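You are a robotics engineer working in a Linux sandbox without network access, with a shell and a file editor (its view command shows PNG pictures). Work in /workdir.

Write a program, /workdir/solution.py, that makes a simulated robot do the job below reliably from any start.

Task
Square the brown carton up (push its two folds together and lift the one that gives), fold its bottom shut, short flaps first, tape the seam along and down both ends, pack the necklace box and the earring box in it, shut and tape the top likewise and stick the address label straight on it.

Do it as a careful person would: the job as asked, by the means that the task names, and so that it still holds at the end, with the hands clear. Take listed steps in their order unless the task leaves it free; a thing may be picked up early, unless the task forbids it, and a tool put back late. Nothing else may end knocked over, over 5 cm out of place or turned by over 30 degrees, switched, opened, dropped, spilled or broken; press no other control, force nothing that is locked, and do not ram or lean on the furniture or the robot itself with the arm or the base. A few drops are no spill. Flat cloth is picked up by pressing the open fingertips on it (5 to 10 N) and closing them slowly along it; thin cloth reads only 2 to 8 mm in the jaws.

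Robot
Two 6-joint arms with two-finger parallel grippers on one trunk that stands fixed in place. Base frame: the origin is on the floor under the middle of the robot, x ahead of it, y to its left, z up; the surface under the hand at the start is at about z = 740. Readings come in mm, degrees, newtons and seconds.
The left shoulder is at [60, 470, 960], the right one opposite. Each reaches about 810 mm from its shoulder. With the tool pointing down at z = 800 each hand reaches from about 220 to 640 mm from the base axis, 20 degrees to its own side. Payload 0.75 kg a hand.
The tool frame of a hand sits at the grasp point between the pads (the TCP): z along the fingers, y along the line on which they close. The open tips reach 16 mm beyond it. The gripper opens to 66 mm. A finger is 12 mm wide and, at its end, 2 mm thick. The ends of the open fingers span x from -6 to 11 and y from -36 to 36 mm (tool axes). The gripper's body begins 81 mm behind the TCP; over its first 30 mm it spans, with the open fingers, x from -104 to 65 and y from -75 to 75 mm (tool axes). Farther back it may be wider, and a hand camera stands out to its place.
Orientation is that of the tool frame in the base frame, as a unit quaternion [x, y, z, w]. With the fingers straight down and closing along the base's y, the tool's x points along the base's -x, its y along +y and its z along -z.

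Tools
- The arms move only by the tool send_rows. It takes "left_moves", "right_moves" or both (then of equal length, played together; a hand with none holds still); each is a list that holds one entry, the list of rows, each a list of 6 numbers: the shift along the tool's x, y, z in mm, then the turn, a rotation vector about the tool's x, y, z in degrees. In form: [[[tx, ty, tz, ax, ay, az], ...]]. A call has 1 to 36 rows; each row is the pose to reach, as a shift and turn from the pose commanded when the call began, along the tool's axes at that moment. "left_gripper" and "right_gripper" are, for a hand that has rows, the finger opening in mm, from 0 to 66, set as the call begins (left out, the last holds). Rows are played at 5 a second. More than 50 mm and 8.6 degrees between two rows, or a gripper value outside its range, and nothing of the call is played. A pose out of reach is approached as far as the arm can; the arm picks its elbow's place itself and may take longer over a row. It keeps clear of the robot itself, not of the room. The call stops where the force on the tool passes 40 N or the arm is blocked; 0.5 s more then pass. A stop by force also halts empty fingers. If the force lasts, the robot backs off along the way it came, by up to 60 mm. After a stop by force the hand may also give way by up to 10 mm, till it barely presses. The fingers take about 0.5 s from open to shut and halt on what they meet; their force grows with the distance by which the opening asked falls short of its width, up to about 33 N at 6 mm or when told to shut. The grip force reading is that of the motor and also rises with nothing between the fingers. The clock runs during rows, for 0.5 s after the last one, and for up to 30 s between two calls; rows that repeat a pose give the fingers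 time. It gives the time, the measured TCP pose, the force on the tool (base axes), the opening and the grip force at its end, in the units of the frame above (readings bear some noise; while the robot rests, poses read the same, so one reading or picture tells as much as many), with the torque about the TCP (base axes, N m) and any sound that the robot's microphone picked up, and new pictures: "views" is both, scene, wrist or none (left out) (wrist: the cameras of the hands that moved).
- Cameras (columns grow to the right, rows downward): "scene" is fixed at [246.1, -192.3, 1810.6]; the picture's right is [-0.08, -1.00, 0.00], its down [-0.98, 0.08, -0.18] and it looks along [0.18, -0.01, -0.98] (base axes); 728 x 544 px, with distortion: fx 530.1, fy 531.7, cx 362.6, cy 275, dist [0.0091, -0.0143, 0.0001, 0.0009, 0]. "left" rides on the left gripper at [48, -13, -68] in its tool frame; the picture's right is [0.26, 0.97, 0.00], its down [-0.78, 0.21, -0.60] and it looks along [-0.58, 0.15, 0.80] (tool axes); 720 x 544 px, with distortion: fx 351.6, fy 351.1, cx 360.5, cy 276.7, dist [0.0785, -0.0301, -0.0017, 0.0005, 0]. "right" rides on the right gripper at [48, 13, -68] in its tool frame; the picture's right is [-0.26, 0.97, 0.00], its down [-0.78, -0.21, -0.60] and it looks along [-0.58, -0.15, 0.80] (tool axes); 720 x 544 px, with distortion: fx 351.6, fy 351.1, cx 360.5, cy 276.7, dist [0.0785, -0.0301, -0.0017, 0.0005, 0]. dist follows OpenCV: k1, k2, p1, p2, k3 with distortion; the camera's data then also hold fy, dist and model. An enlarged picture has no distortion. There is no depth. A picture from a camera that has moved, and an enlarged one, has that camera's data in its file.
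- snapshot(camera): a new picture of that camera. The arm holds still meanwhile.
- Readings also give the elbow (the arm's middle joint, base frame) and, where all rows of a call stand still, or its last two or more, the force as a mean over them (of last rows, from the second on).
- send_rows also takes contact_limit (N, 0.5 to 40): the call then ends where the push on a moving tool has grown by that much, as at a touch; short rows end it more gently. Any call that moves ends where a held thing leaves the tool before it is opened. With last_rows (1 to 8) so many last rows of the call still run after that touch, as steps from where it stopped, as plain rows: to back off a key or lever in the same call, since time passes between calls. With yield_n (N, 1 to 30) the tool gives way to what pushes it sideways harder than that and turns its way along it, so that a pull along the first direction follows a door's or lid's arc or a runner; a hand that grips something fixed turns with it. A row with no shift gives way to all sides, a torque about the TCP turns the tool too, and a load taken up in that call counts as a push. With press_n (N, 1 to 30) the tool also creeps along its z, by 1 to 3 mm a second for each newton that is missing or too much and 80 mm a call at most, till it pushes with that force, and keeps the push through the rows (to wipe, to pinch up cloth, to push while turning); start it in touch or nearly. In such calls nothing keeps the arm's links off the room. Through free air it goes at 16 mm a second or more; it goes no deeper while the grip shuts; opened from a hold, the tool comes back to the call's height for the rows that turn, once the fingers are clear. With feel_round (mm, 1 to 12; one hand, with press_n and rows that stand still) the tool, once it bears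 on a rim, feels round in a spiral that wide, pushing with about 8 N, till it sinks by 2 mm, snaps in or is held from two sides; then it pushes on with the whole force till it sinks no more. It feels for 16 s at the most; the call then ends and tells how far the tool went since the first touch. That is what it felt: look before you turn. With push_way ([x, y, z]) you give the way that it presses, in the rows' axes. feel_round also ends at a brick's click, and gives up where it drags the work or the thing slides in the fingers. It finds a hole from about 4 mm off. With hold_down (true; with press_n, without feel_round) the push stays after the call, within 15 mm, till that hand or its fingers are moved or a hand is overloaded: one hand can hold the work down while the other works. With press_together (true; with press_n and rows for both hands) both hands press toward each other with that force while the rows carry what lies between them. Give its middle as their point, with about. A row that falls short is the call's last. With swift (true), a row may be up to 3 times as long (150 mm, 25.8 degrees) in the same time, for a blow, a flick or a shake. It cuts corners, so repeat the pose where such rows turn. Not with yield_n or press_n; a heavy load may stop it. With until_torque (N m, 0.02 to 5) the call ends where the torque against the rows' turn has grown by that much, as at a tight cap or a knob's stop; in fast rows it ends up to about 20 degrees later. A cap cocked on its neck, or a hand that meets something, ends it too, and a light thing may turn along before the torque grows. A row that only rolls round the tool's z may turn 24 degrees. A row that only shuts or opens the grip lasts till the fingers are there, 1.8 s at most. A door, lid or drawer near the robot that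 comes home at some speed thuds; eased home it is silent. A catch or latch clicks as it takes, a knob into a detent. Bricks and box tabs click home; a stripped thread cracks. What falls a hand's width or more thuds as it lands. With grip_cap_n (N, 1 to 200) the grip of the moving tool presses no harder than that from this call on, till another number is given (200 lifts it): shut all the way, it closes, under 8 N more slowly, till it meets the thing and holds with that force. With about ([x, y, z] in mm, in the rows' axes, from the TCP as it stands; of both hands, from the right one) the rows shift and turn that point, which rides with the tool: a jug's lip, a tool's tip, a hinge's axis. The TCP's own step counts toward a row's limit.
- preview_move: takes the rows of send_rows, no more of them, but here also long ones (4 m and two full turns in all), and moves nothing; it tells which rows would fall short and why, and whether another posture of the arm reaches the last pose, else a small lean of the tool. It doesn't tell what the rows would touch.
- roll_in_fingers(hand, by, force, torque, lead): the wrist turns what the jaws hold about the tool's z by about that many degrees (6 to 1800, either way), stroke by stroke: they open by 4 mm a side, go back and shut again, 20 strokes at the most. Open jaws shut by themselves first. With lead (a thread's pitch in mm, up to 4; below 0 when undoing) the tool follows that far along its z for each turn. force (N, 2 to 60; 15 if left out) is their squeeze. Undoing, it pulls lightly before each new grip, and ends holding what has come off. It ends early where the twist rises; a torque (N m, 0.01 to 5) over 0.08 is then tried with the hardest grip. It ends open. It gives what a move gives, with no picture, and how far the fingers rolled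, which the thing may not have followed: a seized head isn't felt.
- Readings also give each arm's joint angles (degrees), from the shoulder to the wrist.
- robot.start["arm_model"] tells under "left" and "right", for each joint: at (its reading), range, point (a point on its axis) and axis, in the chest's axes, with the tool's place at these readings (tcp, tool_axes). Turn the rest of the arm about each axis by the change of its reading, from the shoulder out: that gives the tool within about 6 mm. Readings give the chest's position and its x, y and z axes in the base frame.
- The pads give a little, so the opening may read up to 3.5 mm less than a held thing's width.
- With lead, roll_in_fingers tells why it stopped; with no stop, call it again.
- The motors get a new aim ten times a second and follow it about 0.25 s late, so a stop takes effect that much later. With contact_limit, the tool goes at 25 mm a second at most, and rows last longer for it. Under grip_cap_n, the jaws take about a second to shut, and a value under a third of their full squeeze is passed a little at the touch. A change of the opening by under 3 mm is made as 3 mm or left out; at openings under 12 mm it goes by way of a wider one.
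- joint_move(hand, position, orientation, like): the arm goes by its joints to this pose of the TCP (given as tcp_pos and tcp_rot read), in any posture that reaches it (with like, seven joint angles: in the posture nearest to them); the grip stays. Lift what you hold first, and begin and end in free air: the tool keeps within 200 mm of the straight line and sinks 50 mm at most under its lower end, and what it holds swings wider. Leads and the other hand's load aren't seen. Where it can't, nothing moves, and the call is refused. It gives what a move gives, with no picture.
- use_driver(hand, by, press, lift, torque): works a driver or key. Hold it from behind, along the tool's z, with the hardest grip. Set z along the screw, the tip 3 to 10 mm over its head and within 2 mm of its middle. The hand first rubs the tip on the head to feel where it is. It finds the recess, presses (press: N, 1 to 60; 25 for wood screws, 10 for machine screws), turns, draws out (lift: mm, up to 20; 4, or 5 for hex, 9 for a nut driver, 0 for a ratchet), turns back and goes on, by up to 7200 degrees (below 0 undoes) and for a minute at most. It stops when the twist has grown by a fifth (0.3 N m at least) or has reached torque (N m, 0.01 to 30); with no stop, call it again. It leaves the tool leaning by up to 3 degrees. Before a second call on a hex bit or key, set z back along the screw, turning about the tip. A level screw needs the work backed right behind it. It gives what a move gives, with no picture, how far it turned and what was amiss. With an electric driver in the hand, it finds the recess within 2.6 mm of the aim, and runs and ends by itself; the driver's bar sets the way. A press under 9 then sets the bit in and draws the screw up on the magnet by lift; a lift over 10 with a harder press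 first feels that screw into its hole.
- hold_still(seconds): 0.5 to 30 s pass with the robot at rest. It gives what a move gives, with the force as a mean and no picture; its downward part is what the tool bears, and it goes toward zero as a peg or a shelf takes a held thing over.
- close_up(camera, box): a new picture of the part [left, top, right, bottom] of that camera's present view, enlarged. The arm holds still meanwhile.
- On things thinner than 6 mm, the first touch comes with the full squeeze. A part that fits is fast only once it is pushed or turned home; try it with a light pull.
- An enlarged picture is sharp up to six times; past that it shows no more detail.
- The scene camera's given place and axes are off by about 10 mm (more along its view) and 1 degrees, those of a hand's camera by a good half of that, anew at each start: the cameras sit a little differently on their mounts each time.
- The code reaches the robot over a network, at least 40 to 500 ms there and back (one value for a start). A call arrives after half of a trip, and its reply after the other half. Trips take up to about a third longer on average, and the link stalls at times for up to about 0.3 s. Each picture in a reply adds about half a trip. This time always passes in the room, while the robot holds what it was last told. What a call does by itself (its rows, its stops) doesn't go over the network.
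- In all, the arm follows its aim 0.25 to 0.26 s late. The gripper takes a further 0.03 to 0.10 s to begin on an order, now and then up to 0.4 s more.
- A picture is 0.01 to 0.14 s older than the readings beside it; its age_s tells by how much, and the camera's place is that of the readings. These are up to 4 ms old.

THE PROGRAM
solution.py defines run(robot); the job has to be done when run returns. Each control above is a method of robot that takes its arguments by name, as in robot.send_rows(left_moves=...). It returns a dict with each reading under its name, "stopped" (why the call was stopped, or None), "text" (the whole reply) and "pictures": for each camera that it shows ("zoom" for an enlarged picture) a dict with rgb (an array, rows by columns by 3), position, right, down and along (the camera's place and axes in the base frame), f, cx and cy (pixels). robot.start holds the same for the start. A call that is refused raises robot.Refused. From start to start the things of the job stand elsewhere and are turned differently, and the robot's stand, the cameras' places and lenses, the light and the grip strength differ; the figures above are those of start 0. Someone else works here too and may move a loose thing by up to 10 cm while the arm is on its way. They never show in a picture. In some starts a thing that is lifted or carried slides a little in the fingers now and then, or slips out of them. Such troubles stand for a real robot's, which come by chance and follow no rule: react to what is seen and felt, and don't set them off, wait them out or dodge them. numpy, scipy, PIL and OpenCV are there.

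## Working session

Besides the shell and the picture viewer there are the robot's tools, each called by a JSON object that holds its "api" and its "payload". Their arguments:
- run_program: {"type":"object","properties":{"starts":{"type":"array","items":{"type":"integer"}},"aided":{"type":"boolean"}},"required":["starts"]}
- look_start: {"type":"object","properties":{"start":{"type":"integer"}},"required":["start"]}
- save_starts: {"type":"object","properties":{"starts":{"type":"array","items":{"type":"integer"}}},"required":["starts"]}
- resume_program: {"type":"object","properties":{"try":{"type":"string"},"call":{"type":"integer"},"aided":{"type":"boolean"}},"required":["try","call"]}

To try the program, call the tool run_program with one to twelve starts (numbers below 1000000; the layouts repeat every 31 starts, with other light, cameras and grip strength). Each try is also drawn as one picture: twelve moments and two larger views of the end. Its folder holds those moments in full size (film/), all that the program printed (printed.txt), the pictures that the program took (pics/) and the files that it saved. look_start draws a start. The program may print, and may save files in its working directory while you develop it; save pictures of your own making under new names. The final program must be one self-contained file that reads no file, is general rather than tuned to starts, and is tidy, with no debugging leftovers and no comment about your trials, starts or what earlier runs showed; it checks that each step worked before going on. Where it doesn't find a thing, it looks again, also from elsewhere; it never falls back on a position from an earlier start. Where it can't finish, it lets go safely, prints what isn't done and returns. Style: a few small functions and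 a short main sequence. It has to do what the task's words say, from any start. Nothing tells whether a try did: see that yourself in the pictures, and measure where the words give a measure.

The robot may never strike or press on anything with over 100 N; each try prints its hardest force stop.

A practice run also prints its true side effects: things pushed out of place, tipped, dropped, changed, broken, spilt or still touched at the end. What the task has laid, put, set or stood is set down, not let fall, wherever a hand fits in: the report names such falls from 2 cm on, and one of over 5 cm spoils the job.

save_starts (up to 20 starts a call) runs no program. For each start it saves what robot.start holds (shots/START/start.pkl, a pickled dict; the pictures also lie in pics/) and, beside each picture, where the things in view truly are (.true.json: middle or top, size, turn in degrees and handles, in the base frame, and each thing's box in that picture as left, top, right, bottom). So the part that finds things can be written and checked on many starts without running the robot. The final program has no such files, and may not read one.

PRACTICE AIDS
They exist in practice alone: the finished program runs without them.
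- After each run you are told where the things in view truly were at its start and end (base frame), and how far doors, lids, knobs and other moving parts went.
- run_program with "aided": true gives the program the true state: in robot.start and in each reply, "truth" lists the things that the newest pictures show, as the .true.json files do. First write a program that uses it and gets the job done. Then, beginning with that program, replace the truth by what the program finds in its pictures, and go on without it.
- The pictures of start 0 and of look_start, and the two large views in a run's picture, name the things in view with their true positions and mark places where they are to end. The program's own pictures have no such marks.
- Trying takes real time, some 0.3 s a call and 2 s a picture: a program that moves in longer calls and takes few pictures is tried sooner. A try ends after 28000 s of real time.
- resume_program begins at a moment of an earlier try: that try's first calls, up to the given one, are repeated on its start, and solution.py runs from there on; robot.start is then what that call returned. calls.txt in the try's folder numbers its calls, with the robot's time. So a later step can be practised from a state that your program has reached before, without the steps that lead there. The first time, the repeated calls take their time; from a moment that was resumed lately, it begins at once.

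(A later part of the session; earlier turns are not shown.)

```bash
cd /workdir; cat src/s8_b_tape.py
```

```text
# ---------------------------------------------------------------- the tape gun

PADS = np.array([4, 0, 8.])
GUN_HELD = Gun().but(centre=PADS + ry(-58) @ [88, 18, 2], R=ry(-58))
HANDLE = 20.3
AXLE = TOP + 12
WALL = END + 12
WAITING, SHOWING = (190, 105, 0, -150), (70, 120, 45, -150)


def gun_way(gun, raised, lean, height=0, spin=0):
    """The right hand on the handle, with the lying gun raised by so many degrees about its roller."""
    level = rz(gun.yaw)
    R = level @ ry(-lean) @ DOWN @ rz(spin)
    return gun.at(148, -18, 0) + level @ ry(raised) @ [-233, 0, 29] - R @ PADS + Z * (height - 29), R


def drag_gun(job, place, shares=(1,), spins=(0,)):
    """Take the lying gun by its handle and slide it to a place, or a share of the way. Gives it as it then lies."""
    bot = job.bot

    def way(gun, share, spin):
        return [gun_way(step, 0, 0, 0, spin) for step in blend(gun, place, np.linspace(0, share, 4))]

    def planner(gun):
        options = {key: [gun_way(gun, 0, 0, height, key[1]) for height in (100, 35)] + way(gun, *key)
                   for key in itertools.product(shares, spins)}
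        return [Plan('right', options, 66, job.room('tape gun'), cost=lambda share, spin: 25 * (1 - share) + spin / 30)]

    gun, plan = engage(job, 'tape gun', planner)
    bot.go('right', *plan.poses[1:3])
    bot.settle('right')
    bot.grip('right', 0)
    bot.grip('right', 0)
    if not 18 < bot.right.opening < 27:
        raise Trouble('the handle is not between the fingers')
    job.gun_home = job.gun_home or gun
    bot.go('right', *way(gun, *plan.key)[1:], speed=12, turn=4)
    job.things['tape gun'], = blend(gun, place, plan.key[:1])
    return job.things['tape gun']


def release_gun(job, gun):
    job.bot.grip('right', 66)
    rise(job.bot, ['right'], 100)
    job.things['tape gun'] = gun
    job.find(gun)
    job.withdraw()


def move_gun(job, place):
    release_gun(job, drag_gun(job, place, (1, .5, .25), (0, 180)))


def bring_gun(job, place):
    until(job, lambda: near(job.things['tape gun'], place, 25, 12), move_gun, place, tries=5)


def flip_gun(job):
    """Stand a gun that lies on its wrong side up, spin it half round and lay it down again."""
    bring_gun(job, job.raising_place)
    gun = drag_gun(job, job.raising_place)
    steps = ([(15, 20), (30, 45), (42, 48), (62, 28), (62, 28, 30)] + [(62, 0, 60, spin) for spin in range(0, 181, 45)]
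             + [(*step, 180) for step in ((62, 28, 30), (62, 28, 0), (38, 24, 0), (13, 10, 0), (0, 0, 0))])
    job.bot.go('right', *(gun_way(gun, *step) for step in steps), speed=10, turn=4)
    release_gun(job, gun.placed(np.r_[gun.at(0, -36, 0)[:2], gun.yaw]))


def hanging(gun):
    """The right hand with the gun hanging upright above where it was raised."""
    return gun_way(gun, 66, 56, 105)[0], gun_way(gun, 0, 32)[1]


def take_gun(job):
    """Stand the gun up on its roller, so that it comes to hang in the fingers at a slant."""
    bot = job.bot
    gun = drag_gun(job, job.raising_place)
    steps = (15, 20), (30, 55), (42, 80), (50, 72), (62, 60), (76, 46)
    bot.go('right', *(gun_way(gun, *step) for step in steps), speed=12, turn=4)
    bot.right.held = GUN_HELD
    del job.things['tape gun']
    bot.go('right', gun_way(gun, 76, 46, 45), hanging(gun), speed=10, turn=3)
    roll(job, WAITING, turn=3)


def put_gun_down(job):
    bot, gun = job.bot, Gun().placed(job.raising_place)
    bot.go('right', hanging(gun), gun_way(gun, 62, 66, 40), speed=15, turn=3)
    bot.go('right', gun_way(gun, 62, 66), speed=6)
    bot.right.held, job.things['tape gun'] = None, gun
    bot.go('right', *(gun_way(gun, *step) for step in ((50, 72), (38, 66), (26, 45), (13, 20), (0, 0))), speed=10, turn=4)
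    bot.go('right', *(gun_way(step, 0, 0) for step in blend(gun, job.gun_rest.place)[1:]), speed=12, turn=4)
    release_gun(job, job.gun_rest)


def see_gun_seat(job):
    """See how the gun has slid and turned in the plane between the fingers. It may be pried out of that plane a little."""
    arm = job.bot.right
    job.bot.settle('right')
    gun = arm.held.moved(*arm.pose)
    plane = gun.centre, gun.R @ rx(-90)
    evidences = [evidence.seen_from(*plane) for evidence in job.look_at(gun)]
    gun = gun.seen_from(*plane)
    pried = [gun.but(centre=gun.R @ (rz(angle) - np.eye(3)) @ [88, 18, 0], R=gun.R @ rz(angle)) for angle in (-5, -2.5, 0, 2.5, 5)]
    seen = best_fit(evidences, pried, 25, 15)
    quality, share = judge(evidences, seen.sketch(), seen.place)
    if quality < .3 or share < .75:
        raise Lost('the tape gun is not seen in the hand')
    arm.held = gun.placed(seen.place).moved(*plane).seen_from(*arm.pose)


def seat_gun(job):
    """See the waiting gun's seat. If it hangs too crosswise to resist prying, tip the hand till it swings in."""
    arm, axis = job.bot.right, job.carton.R
    job.withdraw()
    for friction in (18, 24, 30, None):
        try:
            see_gun_seat(job)
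        except Lost:
            roll(job, SHOWING, turn=3)
            see_gun_seat(job)
        roll(job, WAITING, turn=3)
        (p, R), slant = arm.aim, np.degrees(np.arccos(arm.held.R[2, 0]))
        if slant < 39.5 or not friction:
            return
        job.bot.go('right', (p, axis @ rx(34 - slant - friction) @ axis.T @ R), (p, R), turn=3)


def ready_gun(job):
    """Have the gun wait in the hand, with the fingers well on its handle."""
    arm = job.bot.right
    for leeway in (14, 16, 20):
        if not arm.held:
            take_gun(job)
        seat_gun(job)
        along, _, across = arm.held.R.T @ (PADS - arm.held.centre)
        if max(abs(across + 3), -98 - along) < leeway and arm.opening > HANDLE:
            return
        put_gun_down(job)
    raise Trouble('the tape gun does not stay in place in the fingers')


def roller_at(carton, held, x, z, tilt, y=0, force=(0, 0), lean=0):
    """Tool pose and load with the roller's axle at x, z of the carton, pushed back by a force along x and z."""
    G, force = carton.R @ rx(lean) @ ry(tilt) @ np.column_stack([-Z, -X, Y]), carton.R @ [force[0], 0, force[1]]
    grip = held.R.T @ (PADS - held.centre)
    lever = G @ (ROLLER - grip)
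    prying = (cross(lever, force) + cross(G @ (held.middle - grip), -Z * held.weight)) @ G[:, 2] / 1000
    R = G @ rz(-4.5 * np.tanh(prying / .9) - .3 * prying) @ held.R.T
    return carton.at(x, y, z) - lever - R @ PADS, R, wrench(force, lever + R @ PADS)


def gun_room(carton, *stations):
    return [box.moved(*roller_at(carton, GUN_HELD, *station)[:2]) for station in stations for box in GUN_HELD.boxes() + GRIPPER]


def roll(job, *stations, **pace):
    """Take the roller through stations, leaning where the arm's reach asks for it. Gives how often tape came off."""
    bot, before = job.bot, len(job.bot.sounds)

    def reachable(station):
        poses = {lean: roller_at(job.carton, bot.right.held, *station, lean=lean) for lean in (0, 2, 4, 6, 9, 12, -3, -6)}
        return poses[min(poses, key=lambda lean: .8 * abs(lean) + overstretch('right', poses[lean], 52)
                         + 20 * lack(joint_margin(inverse('right', poses[lean], bot.right.goal)), 2))]

    bot.go('right', *map(reachable, stations), **pace)
    return bot.sounds[before:].count('rip')


def park_gun(job):
    """Take the gun from wherever it is at the carton to where it waits."""
    arm, carton = job.bot.right, job.carton
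    x, y, z = carton.R.T @ (arm.held.moved(*arm.aim).at(*ROLLER) - carton.centre)
    if x > END and y > -100:
        roll(job, (140, z + 3, 46), (145, 40, 36, -130), speed=10, turn=3)
    elif x < END:
        roll(job, (x - 12 * (x < -END), 90, 12, y), speed=10, turn=3)
    roll(job, WAITING, speed=12, turn=3)


def roll_on_wall(job, way, heights, tilt):
    """Run the roller along a short wall, harder each time, till the tape is heard to come off."""
    heard = 0
    for force in np.array([9.5, 11, 12.5]) + min(job.retries, 3) * .7:
        push = (0, (way * force, 0))
        heard += roll(job, (way * WALL, heights[0], tilt), (way * WALL, heights[0], tilt, *push), speed=5)
        heard += roll(job, (way * WALL, heights[1], tilt, *push), (way * (WALL + 2), heights[1], tilt), speed=4)
        if heard >= 2:
            return
        roll(job, *((way * (WALL + 14), z, tilt) for z in heights[::-1]), speed=8)
        if job.bot.right.opening < HANDLE:
            raise Trouble('the tape gun has slid in the fingers')


def land_roller(job, x, tilt, push):
    """Press the roller on the seam and learn from the arm's give how far the gun stands out of the hand."""
    arm = job.bot.right
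    roll(job, (x, AXLE + 8, tilt), speed=8)
    for force in (5, push, push, push):
        roll(job, (x, AXLE, tilt, 0, (0, force)), speed=5)
        early = arm.pose[0][2] - arm.aim[0][2] - 2
        if abs(early) > 3:
            arm.held = arm.held.moved(arm.held.R[:, 0] * early, np.eye(3))
        elif force == push:
            return
    raise Trouble('the roller does not bear on the seam')


def roll_on_top(job, first, last, tilts):
    """Run the roller along the seam, harder each time, till the tape is heard to come off."""
    for push in np.array([10.5, 12.5, 14.5]) + min(job.retries, 2):
        land_roller(job, first, tilts[0], push)
        if roll(job, (last, AXLE, tilts[1], 0, (0, push)), speed=5) >= 2:
            return
        roll(job, (last, AXLE + 14, tilts[1]), speed=8)


def tape_far_half(job):
    """With the flaps held at the near end, tape from the middle of the seam on and down the far wall."""
    if not job.carton.shut:
        shut_long_flaps(job)
    hold_flaps(job)
    ready_gun(job)
    roll(job, (50, 100, 20, -90), (15, 95, 25), turn=3)
    roll_on_top(job, 15, 100, (25, 28))
    high = (42, 47, 37)[job.retries % 3]
    roll(job, (102, AXLE + 5, 30), (WALL + 4, AXLE + 3, 42), (WALL + 7, high, 50), speed=6, turn=3)
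    roll_on_wall(job, 1, (high, 0), 50)
    park_gun(job)
    job.bot.left.busy = False
    if not leave(job, ['left'], job.carton, job.carton.folded(LONG_FLAPS, 43), height=80).shut:
        raise Trouble('the tape does not hold the flaps')


def steady_plan(job, carton):
    """The closed left hand on the flap beside the seam, clear of the gun's way up the near wall."""
    room = job.room() + gun_room(carton, (-140, 0, 0), (-122, 0, 8), (-122, 50, 8))
    options = {(x, y, bearing, dip, turn): [tip_at(carton.at(x, y, TOP + z), aimed(carton.yaw + bearing, dip, turn)) for z in (32, 0)]
               for x in (-50, -25, 0) for y in (25, 40, 55) for bearing in (-35, -50, -65) for dip in (35, 45, 55)
               for turn in (0, 90, 180, -90)}
    return Plan('left', options, 0, room, cost=lambda *key: (key[1] + overstretch('left', options[key][1], 62)) / 2)


def tape_near_half(job):
    """Tape up the near wall and along the seam, onto the first piece."""
    bot = job.bot
    ready_gun(job)
    carton, plan = engage(job, 'carton', lambda carton: [steady_plan(job, carton)])
    bot.go('left', plan.poses[1], speed=6)
    bear_down(job, 20)
    roll(job, (-30, 90, 0, -140), (-155, 70, 0, -60), (-150, 5, 0), turn=3)
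    bot.settle('right')
    roll_on_wall(job, -1, (2, 53), 2)
    roll(job, (-134, 55, 2), speed=4)
    bot.left.busy = False
    bot.go('left', plan.poses[0], shifted(plan.poses[0], carton.R @ [-30, 110, 40]), speed=12)
    roll(job, (-135, 100, 8), speed=10)
    job.withdraw()
    with suppress(Lost):
        job.measure(carton)
    roll(job, (-88, 100, 10), speed=10)
    bot.settle('right')
    roll_on_top(job, -88, 30, (10, 15))
    park_gun(job)


def is_taped(carton, views, middle, along):
    """Whether tape is seen all along a stretch of the seam, given by its middle and half its run in the carton's frame."""
    points = carton.centre + (middle + np.multiply.outer(np.linspace(-1, 1, 9), along)[:, None]
                              + np.multiply.outer([-52, -44, 44, 52, -13, 13], Y)) @ carton.R.T

    def rows(view):
        warmth = np.log(view.sample(points, cv2.GaussianBlur(view.rgb, (0, 0), 1)) + 15.) @ [1, 0, -1]
        in_view = view.sample(points, (~covered(view)).astype(np.uint8)).all(1)
        return in_view & (warmth[:, 4:].min(1) > np.median(warmth[:, :4], 1) + .2)

    return np.any([rows(view) for view in views], 0).all()


def bare_ends(job):
    """The halves of the seam, 1 the far and -1 the near one, that lack tape on top or down their wall."""
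    carton, bare = job.carton, []
    if not carton.shut:
        return [1, -1]
    job.withdraw()
    views = [job.bot.view(camera) for camera in ('scene', *SIDE)]
    for way, hand in ((1, 'right'), (-1, 'left')):
        wall = np.array([way * END, 0, 28])
        job.peer(hand, carton.at(*wall), [carton.at(*wall) + rz(turn) @ carton.R @ X * way * 230 + Z * 220 for turn in (0, -20, -35, -50, -65)])
        views.append(job.bot.view(hand))
        if not (is_taped(carton, views, np.array([way * 48, 0, TOP]), X * 48) and is_taped(carton, views[-1:], wall, Z * 16)):
            bare.append(way)
    return bare


# ---------------------------------------------------------------- the label

def label_grip(label, bearing, dip, turn, gap=0, height=0):
    """The left fingers above and below the free end of a label that lies level."""
    R = label.R @ ry(dip) @ aimed(bearing, 0, turn)
    return tip_at(label.at(-35, -bearing * .3, height) - R[:, 2] * gap, R)


def label_place(carton):
    return Label(carton.at(0, 36.5, TOP), carton.R)


def laying_plan(job, carton, bearing, turn):
    return Plan('left', {(): [label_grip(label_place(carton), bearing, 24, turn, 0, height) for height in (74, 38, 18, 8)]}, 0, job.room())


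def peel_label(job):
    bot = job.bot

    def cost(bearing, turn):
        with suppress(NoWay):
            return lack(laying_plan(job, job.carton, bearing, turn).score, 5) + abs(bearing + 30) / 5
        return np.inf

    def planner(feeder):
        options = {key: [label_grip(feeder, key[0], 15, key[1], *back) for back in ((40, 0), (0, 0), (0, 15), (10, 60))]
                   for key in itertools.product((-45, -30, -15, 0, 15), (90, -90))}
        return [Plan('left', options, 30, job.room('label feeder') + feeder.boxes()[:1], cost=cost)]

    feeder, plan = engage(job, 'label feeder', planner)
    bot.go('left', plan.poses[1], speed=6)
    bot.settle('left', .8)
    bot.grip('left', 0)
    bot.left.held, job.label_hold = Label(feeder.centre, feeder.R).seen_from(*bot.left.pose), plan.key
    bot.go('left', plan.poses[2], speed=4)
    bot.go('left', plan.poses[3], speed=8)


def dab_plan(job, label, xs, room):
    return Plan('right', {key: [tip_at(label.at(x, 0, z), aimed(*key)) for x, z in [(xs[0], 33)] + [(x, 3) for x in xs]]
                          for key in itertools.product((20, 40, 60, 80), (60, 70, 80), (0, 90, 180, -90))}, 0, room)


def dab(job, label, plan, x, *stages):
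    job.bot.go('right', *(tip_at(label.at(x, 0, z), aimed(*plan.key), Z * force) for z, force in stages), speed=7)


def lay_label(job):
    """Hold the label over its flap, dab its far end down and let go of it."""
    bot, (bearing, turn) = job.bot, job.label_hold
    carton, plan = engage(job, 'carton', lambda carton: [laying_plan(job, carton, bearing, turn)])
    for pose in plan.poses[1:]:
        bot.go('left', pose, speed=5)
        bot.settle('left')
    label, bot.left.held = label_place(carton), None
    job.label = label
    dabs = dab_plan(job, label, [30], job.room() + bulk(bot.left))
    travel(bot, 'right', dabs.joints[0], job.room(), 0)
    dab(job, label, dabs, 30, (5, 0), (0, 6))
    bot.grip('left', 10)
    back = -label.R @ rz(bearing) @ X
    bot.go('left', shifted(plan.poses[-1], back * 25), speed=4)
    bot.go('left', shifted(plan.poses[-1], back * 70 + Z * 40), speed=8)
    job.withdraw(['left'])
    dab(job, label, dabs, 30, (33, 0))


def press_label(job):
    """Dab the label down from end to end and see that it lies straight."""
    label, xs = job.label, (38, 15, 0, -14, -28, -38)
    plan = dab_plan(job, label, xs, job.room())
    travel(job.bot, 'right', plan.joints[0], job.room(), 0)
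    for x in xs:
        dab(job, label, plan, x, (17, 0), (5, 0), (0, 6), (17, 0))
    carton = leave(job, ['right'], job.carton, height=90)
    job.label = job.measure(label_place(carton))
    if not near(job.label, label_place(carton).place, 30, 8):
        raise Trouble('the label is not straight')
```

```bash
cd /workdir; cat src/s5_vision.py src/s7_senses.py
```

```text
# ---------------------------------------------------------------- fitting a thing's sketch to pictures

DIRECTIONS = 12
COLOURS = ['ribbed', 'teal', 'pink', 'red', 'white', 'brown']
CUBE_EDGES = np.array([[np.roll([(-1, a, b), (1, a, b)], k, 1) for a in (-1, 1) for b in (-1, 1)] for k in range(3)])


def ramp(value, low, high):
    return np.clip((value - low) / (high - low), 0, 1)


def colour_maps(rgb):
    """For each pixel, from 0 to 1, how well it has each of the colours."""
    image = cv2.GaussianBlur(rgb.astype(np.float32), (0, 0), 1) + 4
    top = image.max(2)
    r, g, b = np.moveaxis(image, 2, 0) / top
    grey = ramp(np.minimum(np.minimum(r, g), b), .62, .76)
    pink = ramp(r + b - 2 * g, .03, .1) * ramp(r - b, -.1, -.03) * ramp(b, .5, .6) * ramp(top, 90, 130)
    maps = {'teal': ramp(g - r, .1, .25) * ramp(g, .72, .82), 'pink': pink, 'white': grey * ramp(top, 130, 180) * (1 - pink),
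            'red': ramp(r - g, .45, .55) * ramp(g - b, .22, .14),
            'brown': ramp(r - b, .17, .27) * ramp(g - b, .05, .11) * ramp(r - g, .5, .4)}
    bleached = .6 * ramp(image.min(2), 235, 250)
    return {colour: np.maximum(share, bleached) for colour, share in maps.items()}


def edge_maps(rgb):
    """For each pixel, from 0 to 1, how clearly an edge runs there in each direction; last, a ribbed edge of card."""
    r, g, b = np.moveaxis(np.log(cv2.GaussianBlur(rgb.astype(np.float32), (0, 0), .8) + 15), 2, 0)
    image = cv2.merge([(r + g + b) / 3, 2 * (r - g), 1.5 * (g - b)])
    across, down = (cv2.Sobel(image, cv2.CV_32F, i, 1 - i, scale=1 / 8) for i in (1, 0))
    x, y = np.meshgrid(*[np.arange(-7, 8)] * 2)
    maps = []
    for angle in np.arange(DIRECTIONS) * 180 / DIRECTIONS:
        c, s = float(cos(angle)), float(sin(angle))
        kernel = np.exp(-(x * c + y * s) ** 2 / 24 - (y * c - x * s) ** 2 / .5)
        kernel = np.where(kernel > .13, kernel, 0)[np.ix_(kernel.max(1) > .13, kernel.max(0) > .13)]
        slope = cv2.filter2D(cv2.addWeighted(down, c, across, -s, 0), -1, kernel / kernel.sum())
        maps.append(np.sqrt(cv2.transform(slope * slope, np.ones((1, 3)))))
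    strongest = cv2.dilate(reduce(np.maximum, maps), np.ones((5, 5))) + .006
    ribbed = ramp(np.sqrt(np.abs(cv2.cornerMinEigenVal(r, 7))), .04, .18)
    return [(strength / strongest) ** 2 for strength in maps] + [ribbed]


def covered(view, boxes=()):
    """Mask of the pixels that the arms and these boxes take, or that show nothing."""
    shapes = [box.skin(60) for box in boxes]
    for hand, (q, opening) in view.arms.items():
        p, R = forward(hand, q)
        shapes += [p + (FINGER + Y * opening / 2) * [1.05, side, 1] @ R.T for side in (1, -1)]
        if hand != view.camera:
            parts = arm_boxes(hand, q, opening)
            shapes += [box.grown(8).skin(60) for box in parts[:5]] + [box.grown(22).skin(60) for box in parts[7:]]
    mask = (view.rgb.max(2) == 0).astype(np.uint8)
    for points in shapes:
        points = points[(points - view.eye[0]) @ view.eye[1][:, 2] > 8]
        if len(points) > 2:
            cv2.fillConvexPoly(mask, cv2.convexHull(view.pixels(points).astype(np.int32)), 1)
    mask[[0, -1]] = mask[:, [0, -1]] = 1
    return cv2.dilate(mask, np.ones((9, 9))) > 0


class Evidence:
    """A view as maps that speak for (above 0) or against (below 0) an edge or a colour at each pixel."""

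    def __init__(self, view, hiding=()):
        self.view, self.open, self.stacks = view, ~covered(view, hiding), {}
        colours = colour_maps(view.rgb)
        self.edges = [(edges * 150).astype(np.uint8) for edges in edge_maps(view.rgb)]
        self.colours = [((200 * colours[colour] - 100) * self.open).astype(np.int8) for colour in COLOURS[1:]]

    def maps(self, slack):
        """All maps in hundredths, with their edges widened by so many pixels."""
        if slack not in self.stacks:
            if len(self.stacks) > 2:
                del self.stacks[next(iter(self.stacks))]
            wide = [cv2.dilate(edges, np.ones((2 * slack + 1,) * 2)) for edges in self.edges]
            usual = [max(30, int(cv2.mean(edges, self.open.view(np.uint8))[0]) * (slack > 0)) for edges in wide]
            wide = [cv2.subtract(edges, level, dtype=cv2.CV_8S) * self.open for edges, level in zip(wide, usual)]
            self.stacks[slack] = np.array(wide + self.colours).ravel()
        return self.stacks[slack]

    def seen_from(self, p, R):
        """The same, with its camera given in another frame."""
        new = copy.copy(self)
        new.view = copy.copy(self.view)
        new.view.eye = R.T @ (self.view.eye[0] - p), R.T @ self.view.eye[1]
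        return new


class Sketch:
    """A thing's look: solids that may hide its other parts, its edges, and patches (points, colour, weight)."""

    def __init__(self, solids, lines, patches, step=6):
        starts, ends = np.array(lines, float).transpose(1, 0, 2)
        lengths = np.linalg.norm(ends - starts, axis=1)
        counts = 1 + (lengths / step).astype(int)
        line = np.repeat(np.arange(len(counts)), counts)
        ways = ((ends - starts) / lengths[:, None])[line]
        along = np.concatenate([np.arange(.5, count) for count in counts]) * (lengths / counts)[line]
        rows = [np.c_[starts[line] + ways * along[:, None], ways, np.tile([-1, 1], (len(line), 1))]]
        rows = np.vstack(rows + [np.c_[points, np.tile([0, 0, 0, COLOURS.index(colour), weight * len(line) / len(points)], (len(points), 1))]
                                 for points, colour, weight in patches])
        self.solids, self.points, self.ways = solids, rows[:, :3], rows[:, 3:6]
        self.colours, self.weights = rows[:, 6].astype(int), rows[:, 7]

    def moved(self, p, R):
        new = copy.copy(self)
        new.points, new.ways, new.solids = p + self.points @ R.T, self.ways @ R.T, [box.moved(p, R) for box in self.solids]
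        return new

    def marks(self, view, place, most=9999):
        """The points that face the view with the thing at a place (x, y, yaw): where, their map and their weight."""
        R, origin = rz(place[2]), np.r_[place[:2], 0]
        keep = np.linspace(0, len(self.points) - 1, min(most, len(self.points))).astype(int)
        keep = keep[in_sight((view.eye[0] - origin) @ R, self.points[keep], self.solids)]
        points = origin + self.points[keep] @ R.T
        run = view.pixels(points + self.ways[keep] @ R.T) - view.pixels(points)
        direction = np.round(heading(run.T) * DIRECTIONS / 180).astype(int) % DIRECTIONS
        weights = self.weights[keep]
        return points, np.where(self.colours[keep] < 0, direction, DIRECTIONS + self.colours[keep]), weights


def box_lines(box):
    return box.spots(CUBE_EDGES[box.half > 2.5].reshape(-1, 2, 3)).tolist()


def ring(points):
    return list(zip(points, np.roll(points, 1, 0)))


def rectangle(x0, x1, y0, y1, z):
    return ring([(x0, y0, z), (x1, y0, z), (x1, y1, z), (x0, y1, z)])


def circle(x, y, z, radius, count=36):
    return np.array([(x + radius * cos(a), y + radius * sin(a), z) for a in np.arange(count) * 360 / count])


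def area(x0, x1, y0, y1, z, step=10):
    return np.array([(x, y, z) for x in np.linspace(x0, x1, int((x1 - x0) / step) + 2)
                     for y in np.linspace(y0, y1, int((y1 - y0) / step) + 2)])


def in_sight(eye, points, solids):
    free = np.ones(len(points), bool)
    for box in solids:
        start = box.R.T @ (points - box.centre).T
        way = (box.R.T @ (eye - box.centre))[:, None] - start + 1e-9
        middle, half = -start / way, np.abs(np.maximum(box.half - .3, .01)[:, None] / way)
        free &= np.maximum((middle - half).max(0), 0) > (middle + half).min(0)
    return free


def agreement(evidence, sketch, place, shifts=np.zeros((1, 2)), slack=0, most=9999):
    """For each shift of the place, the sum of what a view says for the sketch; and the weight of all that faces it."""
    view = evidence.view
    points, kinds, weights = sketch.marks(view, place, most)
    if not len(points):
        return np.zeros(len(shifts)), 1
    lens = view.eye[1] @ view.K.T
    seen, moves = ((points - view.eye[0]) @ lens).astype(np.float32), (shifts @ lens[:2]).astype(np.float32)
    u, v, depth = (seen[:, k] + moves[:, k, None] for k in range(3))
    (width, height), depth = view.size, np.maximum(depth, 1)
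    u, v = (np.clip(w / depth + .5, 0, size - 1).astype(np.int32) for w, size in ((u, width), (v, height)))
    maps = evidence.maps(min(int(slack * view.K[0, 0] / norm(view.eye[0] - points.mean(0))), 8))
    return maps[(kinds * height + v) * width + u] @ weights / 100, np.abs(weights).sum() + 1e-9


def scan(evidences, sketch, place, reach, turn, step, turn_step, most=9999):
    """Scores on a grid of places round the given one, best first."""
    def grid(half, step):
        return np.arange(-int(half / step), int(half / step) + 1) * step

    shifts = np.array([(x, y) for x in grid(reach[0], step) for y in grid(reach[1], step)], float)
    rows = []
    for yaw in place[2] + grid(turn, turn_step):
        sums = [agreement(e, sketch, (*place[:2], yaw), shifts, step * .7, most) for e in evidences]
        score = sum(total for total, _ in sums) / sum(weight for _, weight in sums)
        rows.append(np.column_stack([place[:2] + shifts, np.full(len(shifts), yaw), score]))
    rows = np.vstack(rows)
    return rows[np.argsort(-rows[:, 3])]


def locate(evidences, sketch, place, reach, turn, step=5):
    """The place (x, y, yaw) within reach and turn of the given one where the sketch fits best, or is near and as good."""
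    def worth(row):
        return row[..., 3] - .04 * ramp(np.linalg.norm(row[..., :2] - place[:2], axis=-1), 12, 30)

    per_mm = np.degrees(1 / np.abs(sketch.points[:, :2] - sketch.points[:, :2].mean(0)).max()) * 1.3
    rows = scan(evidences, sketch, np.array(place, float), np.broadcast_to(reach, 2), turn, step, step * per_mm, 360)
    found = [np.array(place, float)]
    while len(rows) and len(found) < 5:
        found.append(rows[worth(rows).argmax()])
        rows = rows[np.abs(rows[:, :3] - found[-1][:3]) @ [1, 1, 1 / per_mm] > 3 * step]
    for half, fine in ((step, step / 3.5), (step / 3.4, .4)):
        found = [scan(evidences, sketch, row[:3], (half, half), min(turn, half * per_mm), fine, fine * per_mm)[0] for row in found]
    return max(found, key=worth)[:3]


def judge(evidences, sketch, place):
    """How well what is seen of the sketch fits, and what share of it is seen."""
    said, seen, whole = np.zeros(3)
    for evidence in evidences:
        total, weight = agreement(evidence, sketch, place, slack=2)
        points, _, weights = sketch.marks(evidence.view, place)
        u, v = np.clip(evidence.view.pixels(points) + .5, 0, evidence.view.size - 1).astype(int).T
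        said, seen, whole = said + total[0], seen + np.abs(weights) @ evidence.open[v, u], whole + weight
    return said / max(seen, 1e-9), seen / whole * len(evidences)


# ---------------------------------------------------------------- knowing where things are

WATCH = {hand: postures(hand, *eye_pose(hand, np.array([215, 410 * s - 25, 1240]), (430, -70, 860), 0, 21))[0]
         for hand, s in SIDE.items()}
ITEMS = [Item('necklace box', (120, 50, 30), 'teal'), Item('earring box', (70, 50, 34), 'pink')]


def table_edges(views):
    """x of the wooden table's front edge and y of its left edge: the last lines along which it gets much brighter."""
    def step(ahead, along, point):
        grid = np.array([[point(a, b) for b in along] for a in ahead], float)
        changes = []
        for view in views:
            colour = np.log(view.sample(grid) + 15.)
            colour[view.sample(grid, (~covered(view)).astype(np.uint8)) == 0] = np.nan
            changes.append(colour[4:] - colour[:-4])
        changes = np.ma.masked_invalid(np.concatenate(changes, 1))
        change = np.ma.median(changes, 1).filled(0) @ [2, 0, -1] * ramp(changes.count(1).min(1), 0, 25)
        return ahead[np.flatnonzero(change >= max(.15, change.max() * .45)).max(initial=0)]

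    front = step(range(172, 380, 3), range(-450, 150, 8), lambda x, y: (x, y, TABLE))
    return front, step(range(460, 150, -3), range(front + 20, 800, 6), lambda y, x: (x, y, TABLE))


class Job:
    """The robot and what it knows of the things round it."""

    def __init__(self, robot):
        self.bot, self.things, self.fixed, self.packed, self.retries = Bot(robot), {}, list(SURROUNDINGS), set(), 0
        self.gun_home = self.label = None

    @property
    def carton(self):
        return self.things['carton']

    def room(self, *without):
        return self.fixed + [box for name, thing in self.things.items() if name not in without for box in thing.boxes()]

    def withdraw(self, hands=SIDE):
        """Take those of the hands that are free to where they watch the work."""
        for arm in map(self.bot.arms.get, hands):
            if not arm.busy and not arm.held and np.abs(arm.goal - WATCH[arm.hand]).max() > 2:
                travel(self.bot, arm.hand, WATCH[arm.hand], self.room())

    def evidence(self, views, thing):
        top = skin(thing.boxes(), 1e3)[:, 2].max()
        hiding = [box for name, near in self.things.items() for box in near.boxes()
                  if name != thing.name and box.centre[2] > top + 10]
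        hiding += [box.moved(*arm.pose) for arm in self.bot.arms.values() for box in arm.cargo() if arm.held.name != thing.name]
        return [Evidence(view, hiding) for view in views]

    def look_at(self, thing):
        """Evidence from enlarged pictures of all cameras that have the thing in view."""
        corners, views = skin(thing.boxes(), 1e3), []
        margin = max(30, 125 - thing.half[0])
        region = np.vstack([corners + [x, y, 0] for x in (-margin, margin) for y in (-margin, margin)])
        for camera, view in self.bot.whole_views.items():
            if camera in SIDE:
                if isinstance(self.bot.arms[camera].held, Gun) and not isinstance(thing, Gun):
                    continue
                (p, R), (offset, mount), view = self.bot.arms[camera].pose, camera_mount(camera), copy.copy(view)
                view.eye = p + R @ offset, R @ mount
            pixels = view.pixels(skin(thing.boxes(), 30))
            if ((pixels > 0) & (pixels < view.size)).all(1).mean() > .2:
                views.append(self.bot.view(camera, view.box_round(region)))
        return self.evidence(views, thing)

    def measure(self, *guesses):
        """Look for a thing round its guessed places and shapes, and keep the one that fits best."""
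        for _ in range(3):
            evidences = self.look_at(guesses[0])
            thing = best_fit(evidences, guesses, 110, 35)
            if norm(thing.place[:2] - guesses[0].place[:2]) < 30:
                break
            guesses = [thing]
        quality, seen = judge(evidences, thing.sketch(), thing.place)
        if quality < thing.fair_fit or seen < .4:
            raise Lost(f'the {thing.name} is not seen')
        self.things[thing.name] = thing
        return thing

    def peer(self, hand, target, places):
        """Turn a hand's camera on the target from the first of the places that it reaches well."""
        options = {(rank, roll): [eye_pose(hand, place, target, roll)] for rank, place in enumerate(places) for roll in range(-150, 181, 30)}
        travel(self.bot, hand, Plan(hand, options, 66, self.room(), cost=lambda rank, _: rank * 5).joints[0], self.room(), 66)

    def search(self, *guesses, reach=200, turn=180):
        """Look for a thing all over the table; failing that, with each free hand from nearer by."""
        self.withdraw()
        views, target = [self.bot.view(camera) for camera in ('scene', *SIDE)], guesses[0].centre
        free = [hand for hand, arm in self.bot.arms.items() if not arm.busy and not arm.held]
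        for hand in [None] + sorted(free, key=lambda hand: norm(shoulder(hand) - target)):
            with suppress(Lost, NoWay):
                if hand:
                    self.withdraw()
                    home = unit((shoulder(hand) - target) * [1, 1, 0])
                    self.peer(hand, target, [np.r_[(target + home * back)[:2], 1150] for back in range(60, 400, 60)])
                    views += [self.bot.view(hand), self.bot.view()]
                return self.measure(best_fit(self.evidence(views, guesses[0]), guesses, reach, turn))
        raise Lost(f'the {guesses[0].name} was not found')

    def find(self, thing):
        """Look for a thing that may have moved or fallen."""
        try:
            return self.measure(*thing.variants())
        except Lost:
            return self.search(*thing.variants(), reach=300)

    def survey(self):
        self.withdraw()
        self.front, self.left_edge = table_edges([self.bot.view(camera) for camera in ('scene', *SIDE)])
        self.fixed.append(span((175, self.left_edge + 50, TABLE), (1100, 1100, 830)))
        self.search(Feeder().placed((570, self.left_edge - 170, 0)), turn=75)
        self.search(Gun().placed((490, -480, 0)), turn=60)
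        for item in ITEMS:
            self.search(item.placed((self.front + 160, self.left_edge - 170, 0)), turn=90)
        self.search(Carton().resting().placed((470, -200, -90)))


def best_fit(evidences, guesses, reach, turn):
    return max((fit(evidences, guess, reach, turn) for guess in guesses),
               key=lambda thing: 2 * score(evidences, thing) + judge(evidences, thing.sketch(), thing.place)[0])


def engage(job, name, planner):
    """Take hands to the starts of their plans for a thing and look again. Gives the thing and the plans, fitted to it."""
    for _ in range(3):
        before = job.things[name]
        plans = planner(before)
        job.withdraw([hand for hand in SIDE if all(plan.hand != hand for plan in plans)])
        for plan in plans:
            travel(job.bot, plan.hand, plan.joints[0], job.room(), plan.opening)
        now = job.measure(before)
        if norm(now.place[:2] - before.place[:2]) < 12 and abs(wrap(now.yaw - before.yaw)) < 4:
            turn = rz(now.yaw - before.yaw)
            for plan in plans:
                plan.poses = [(now.centre + turn @ (p - before.centre), turn @ R, *load) for p, R, *load in plan.poses]
            return now, *plans
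    raise Trouble(f'the {name} does not keep still')


def push_flaps(job, plans):
    job.bot.follow({plan.hand: plan.poses[1:] for plan in plans}, speed=8)
    if any(norm(arm.aim[0] - arm.pose[0]) > 20 for arm in job.bot.arms.values()):
        raise Trouble('a flap does not give way')


def leave(job, hands, *expected, height=70):
    """Take the hands away and see what has become of the thing."""
    rise(job.bot, hands, height)
    job.things[expected[0].name] = expected[0]
    job.withdraw()
    return job.measure(*expected)
```

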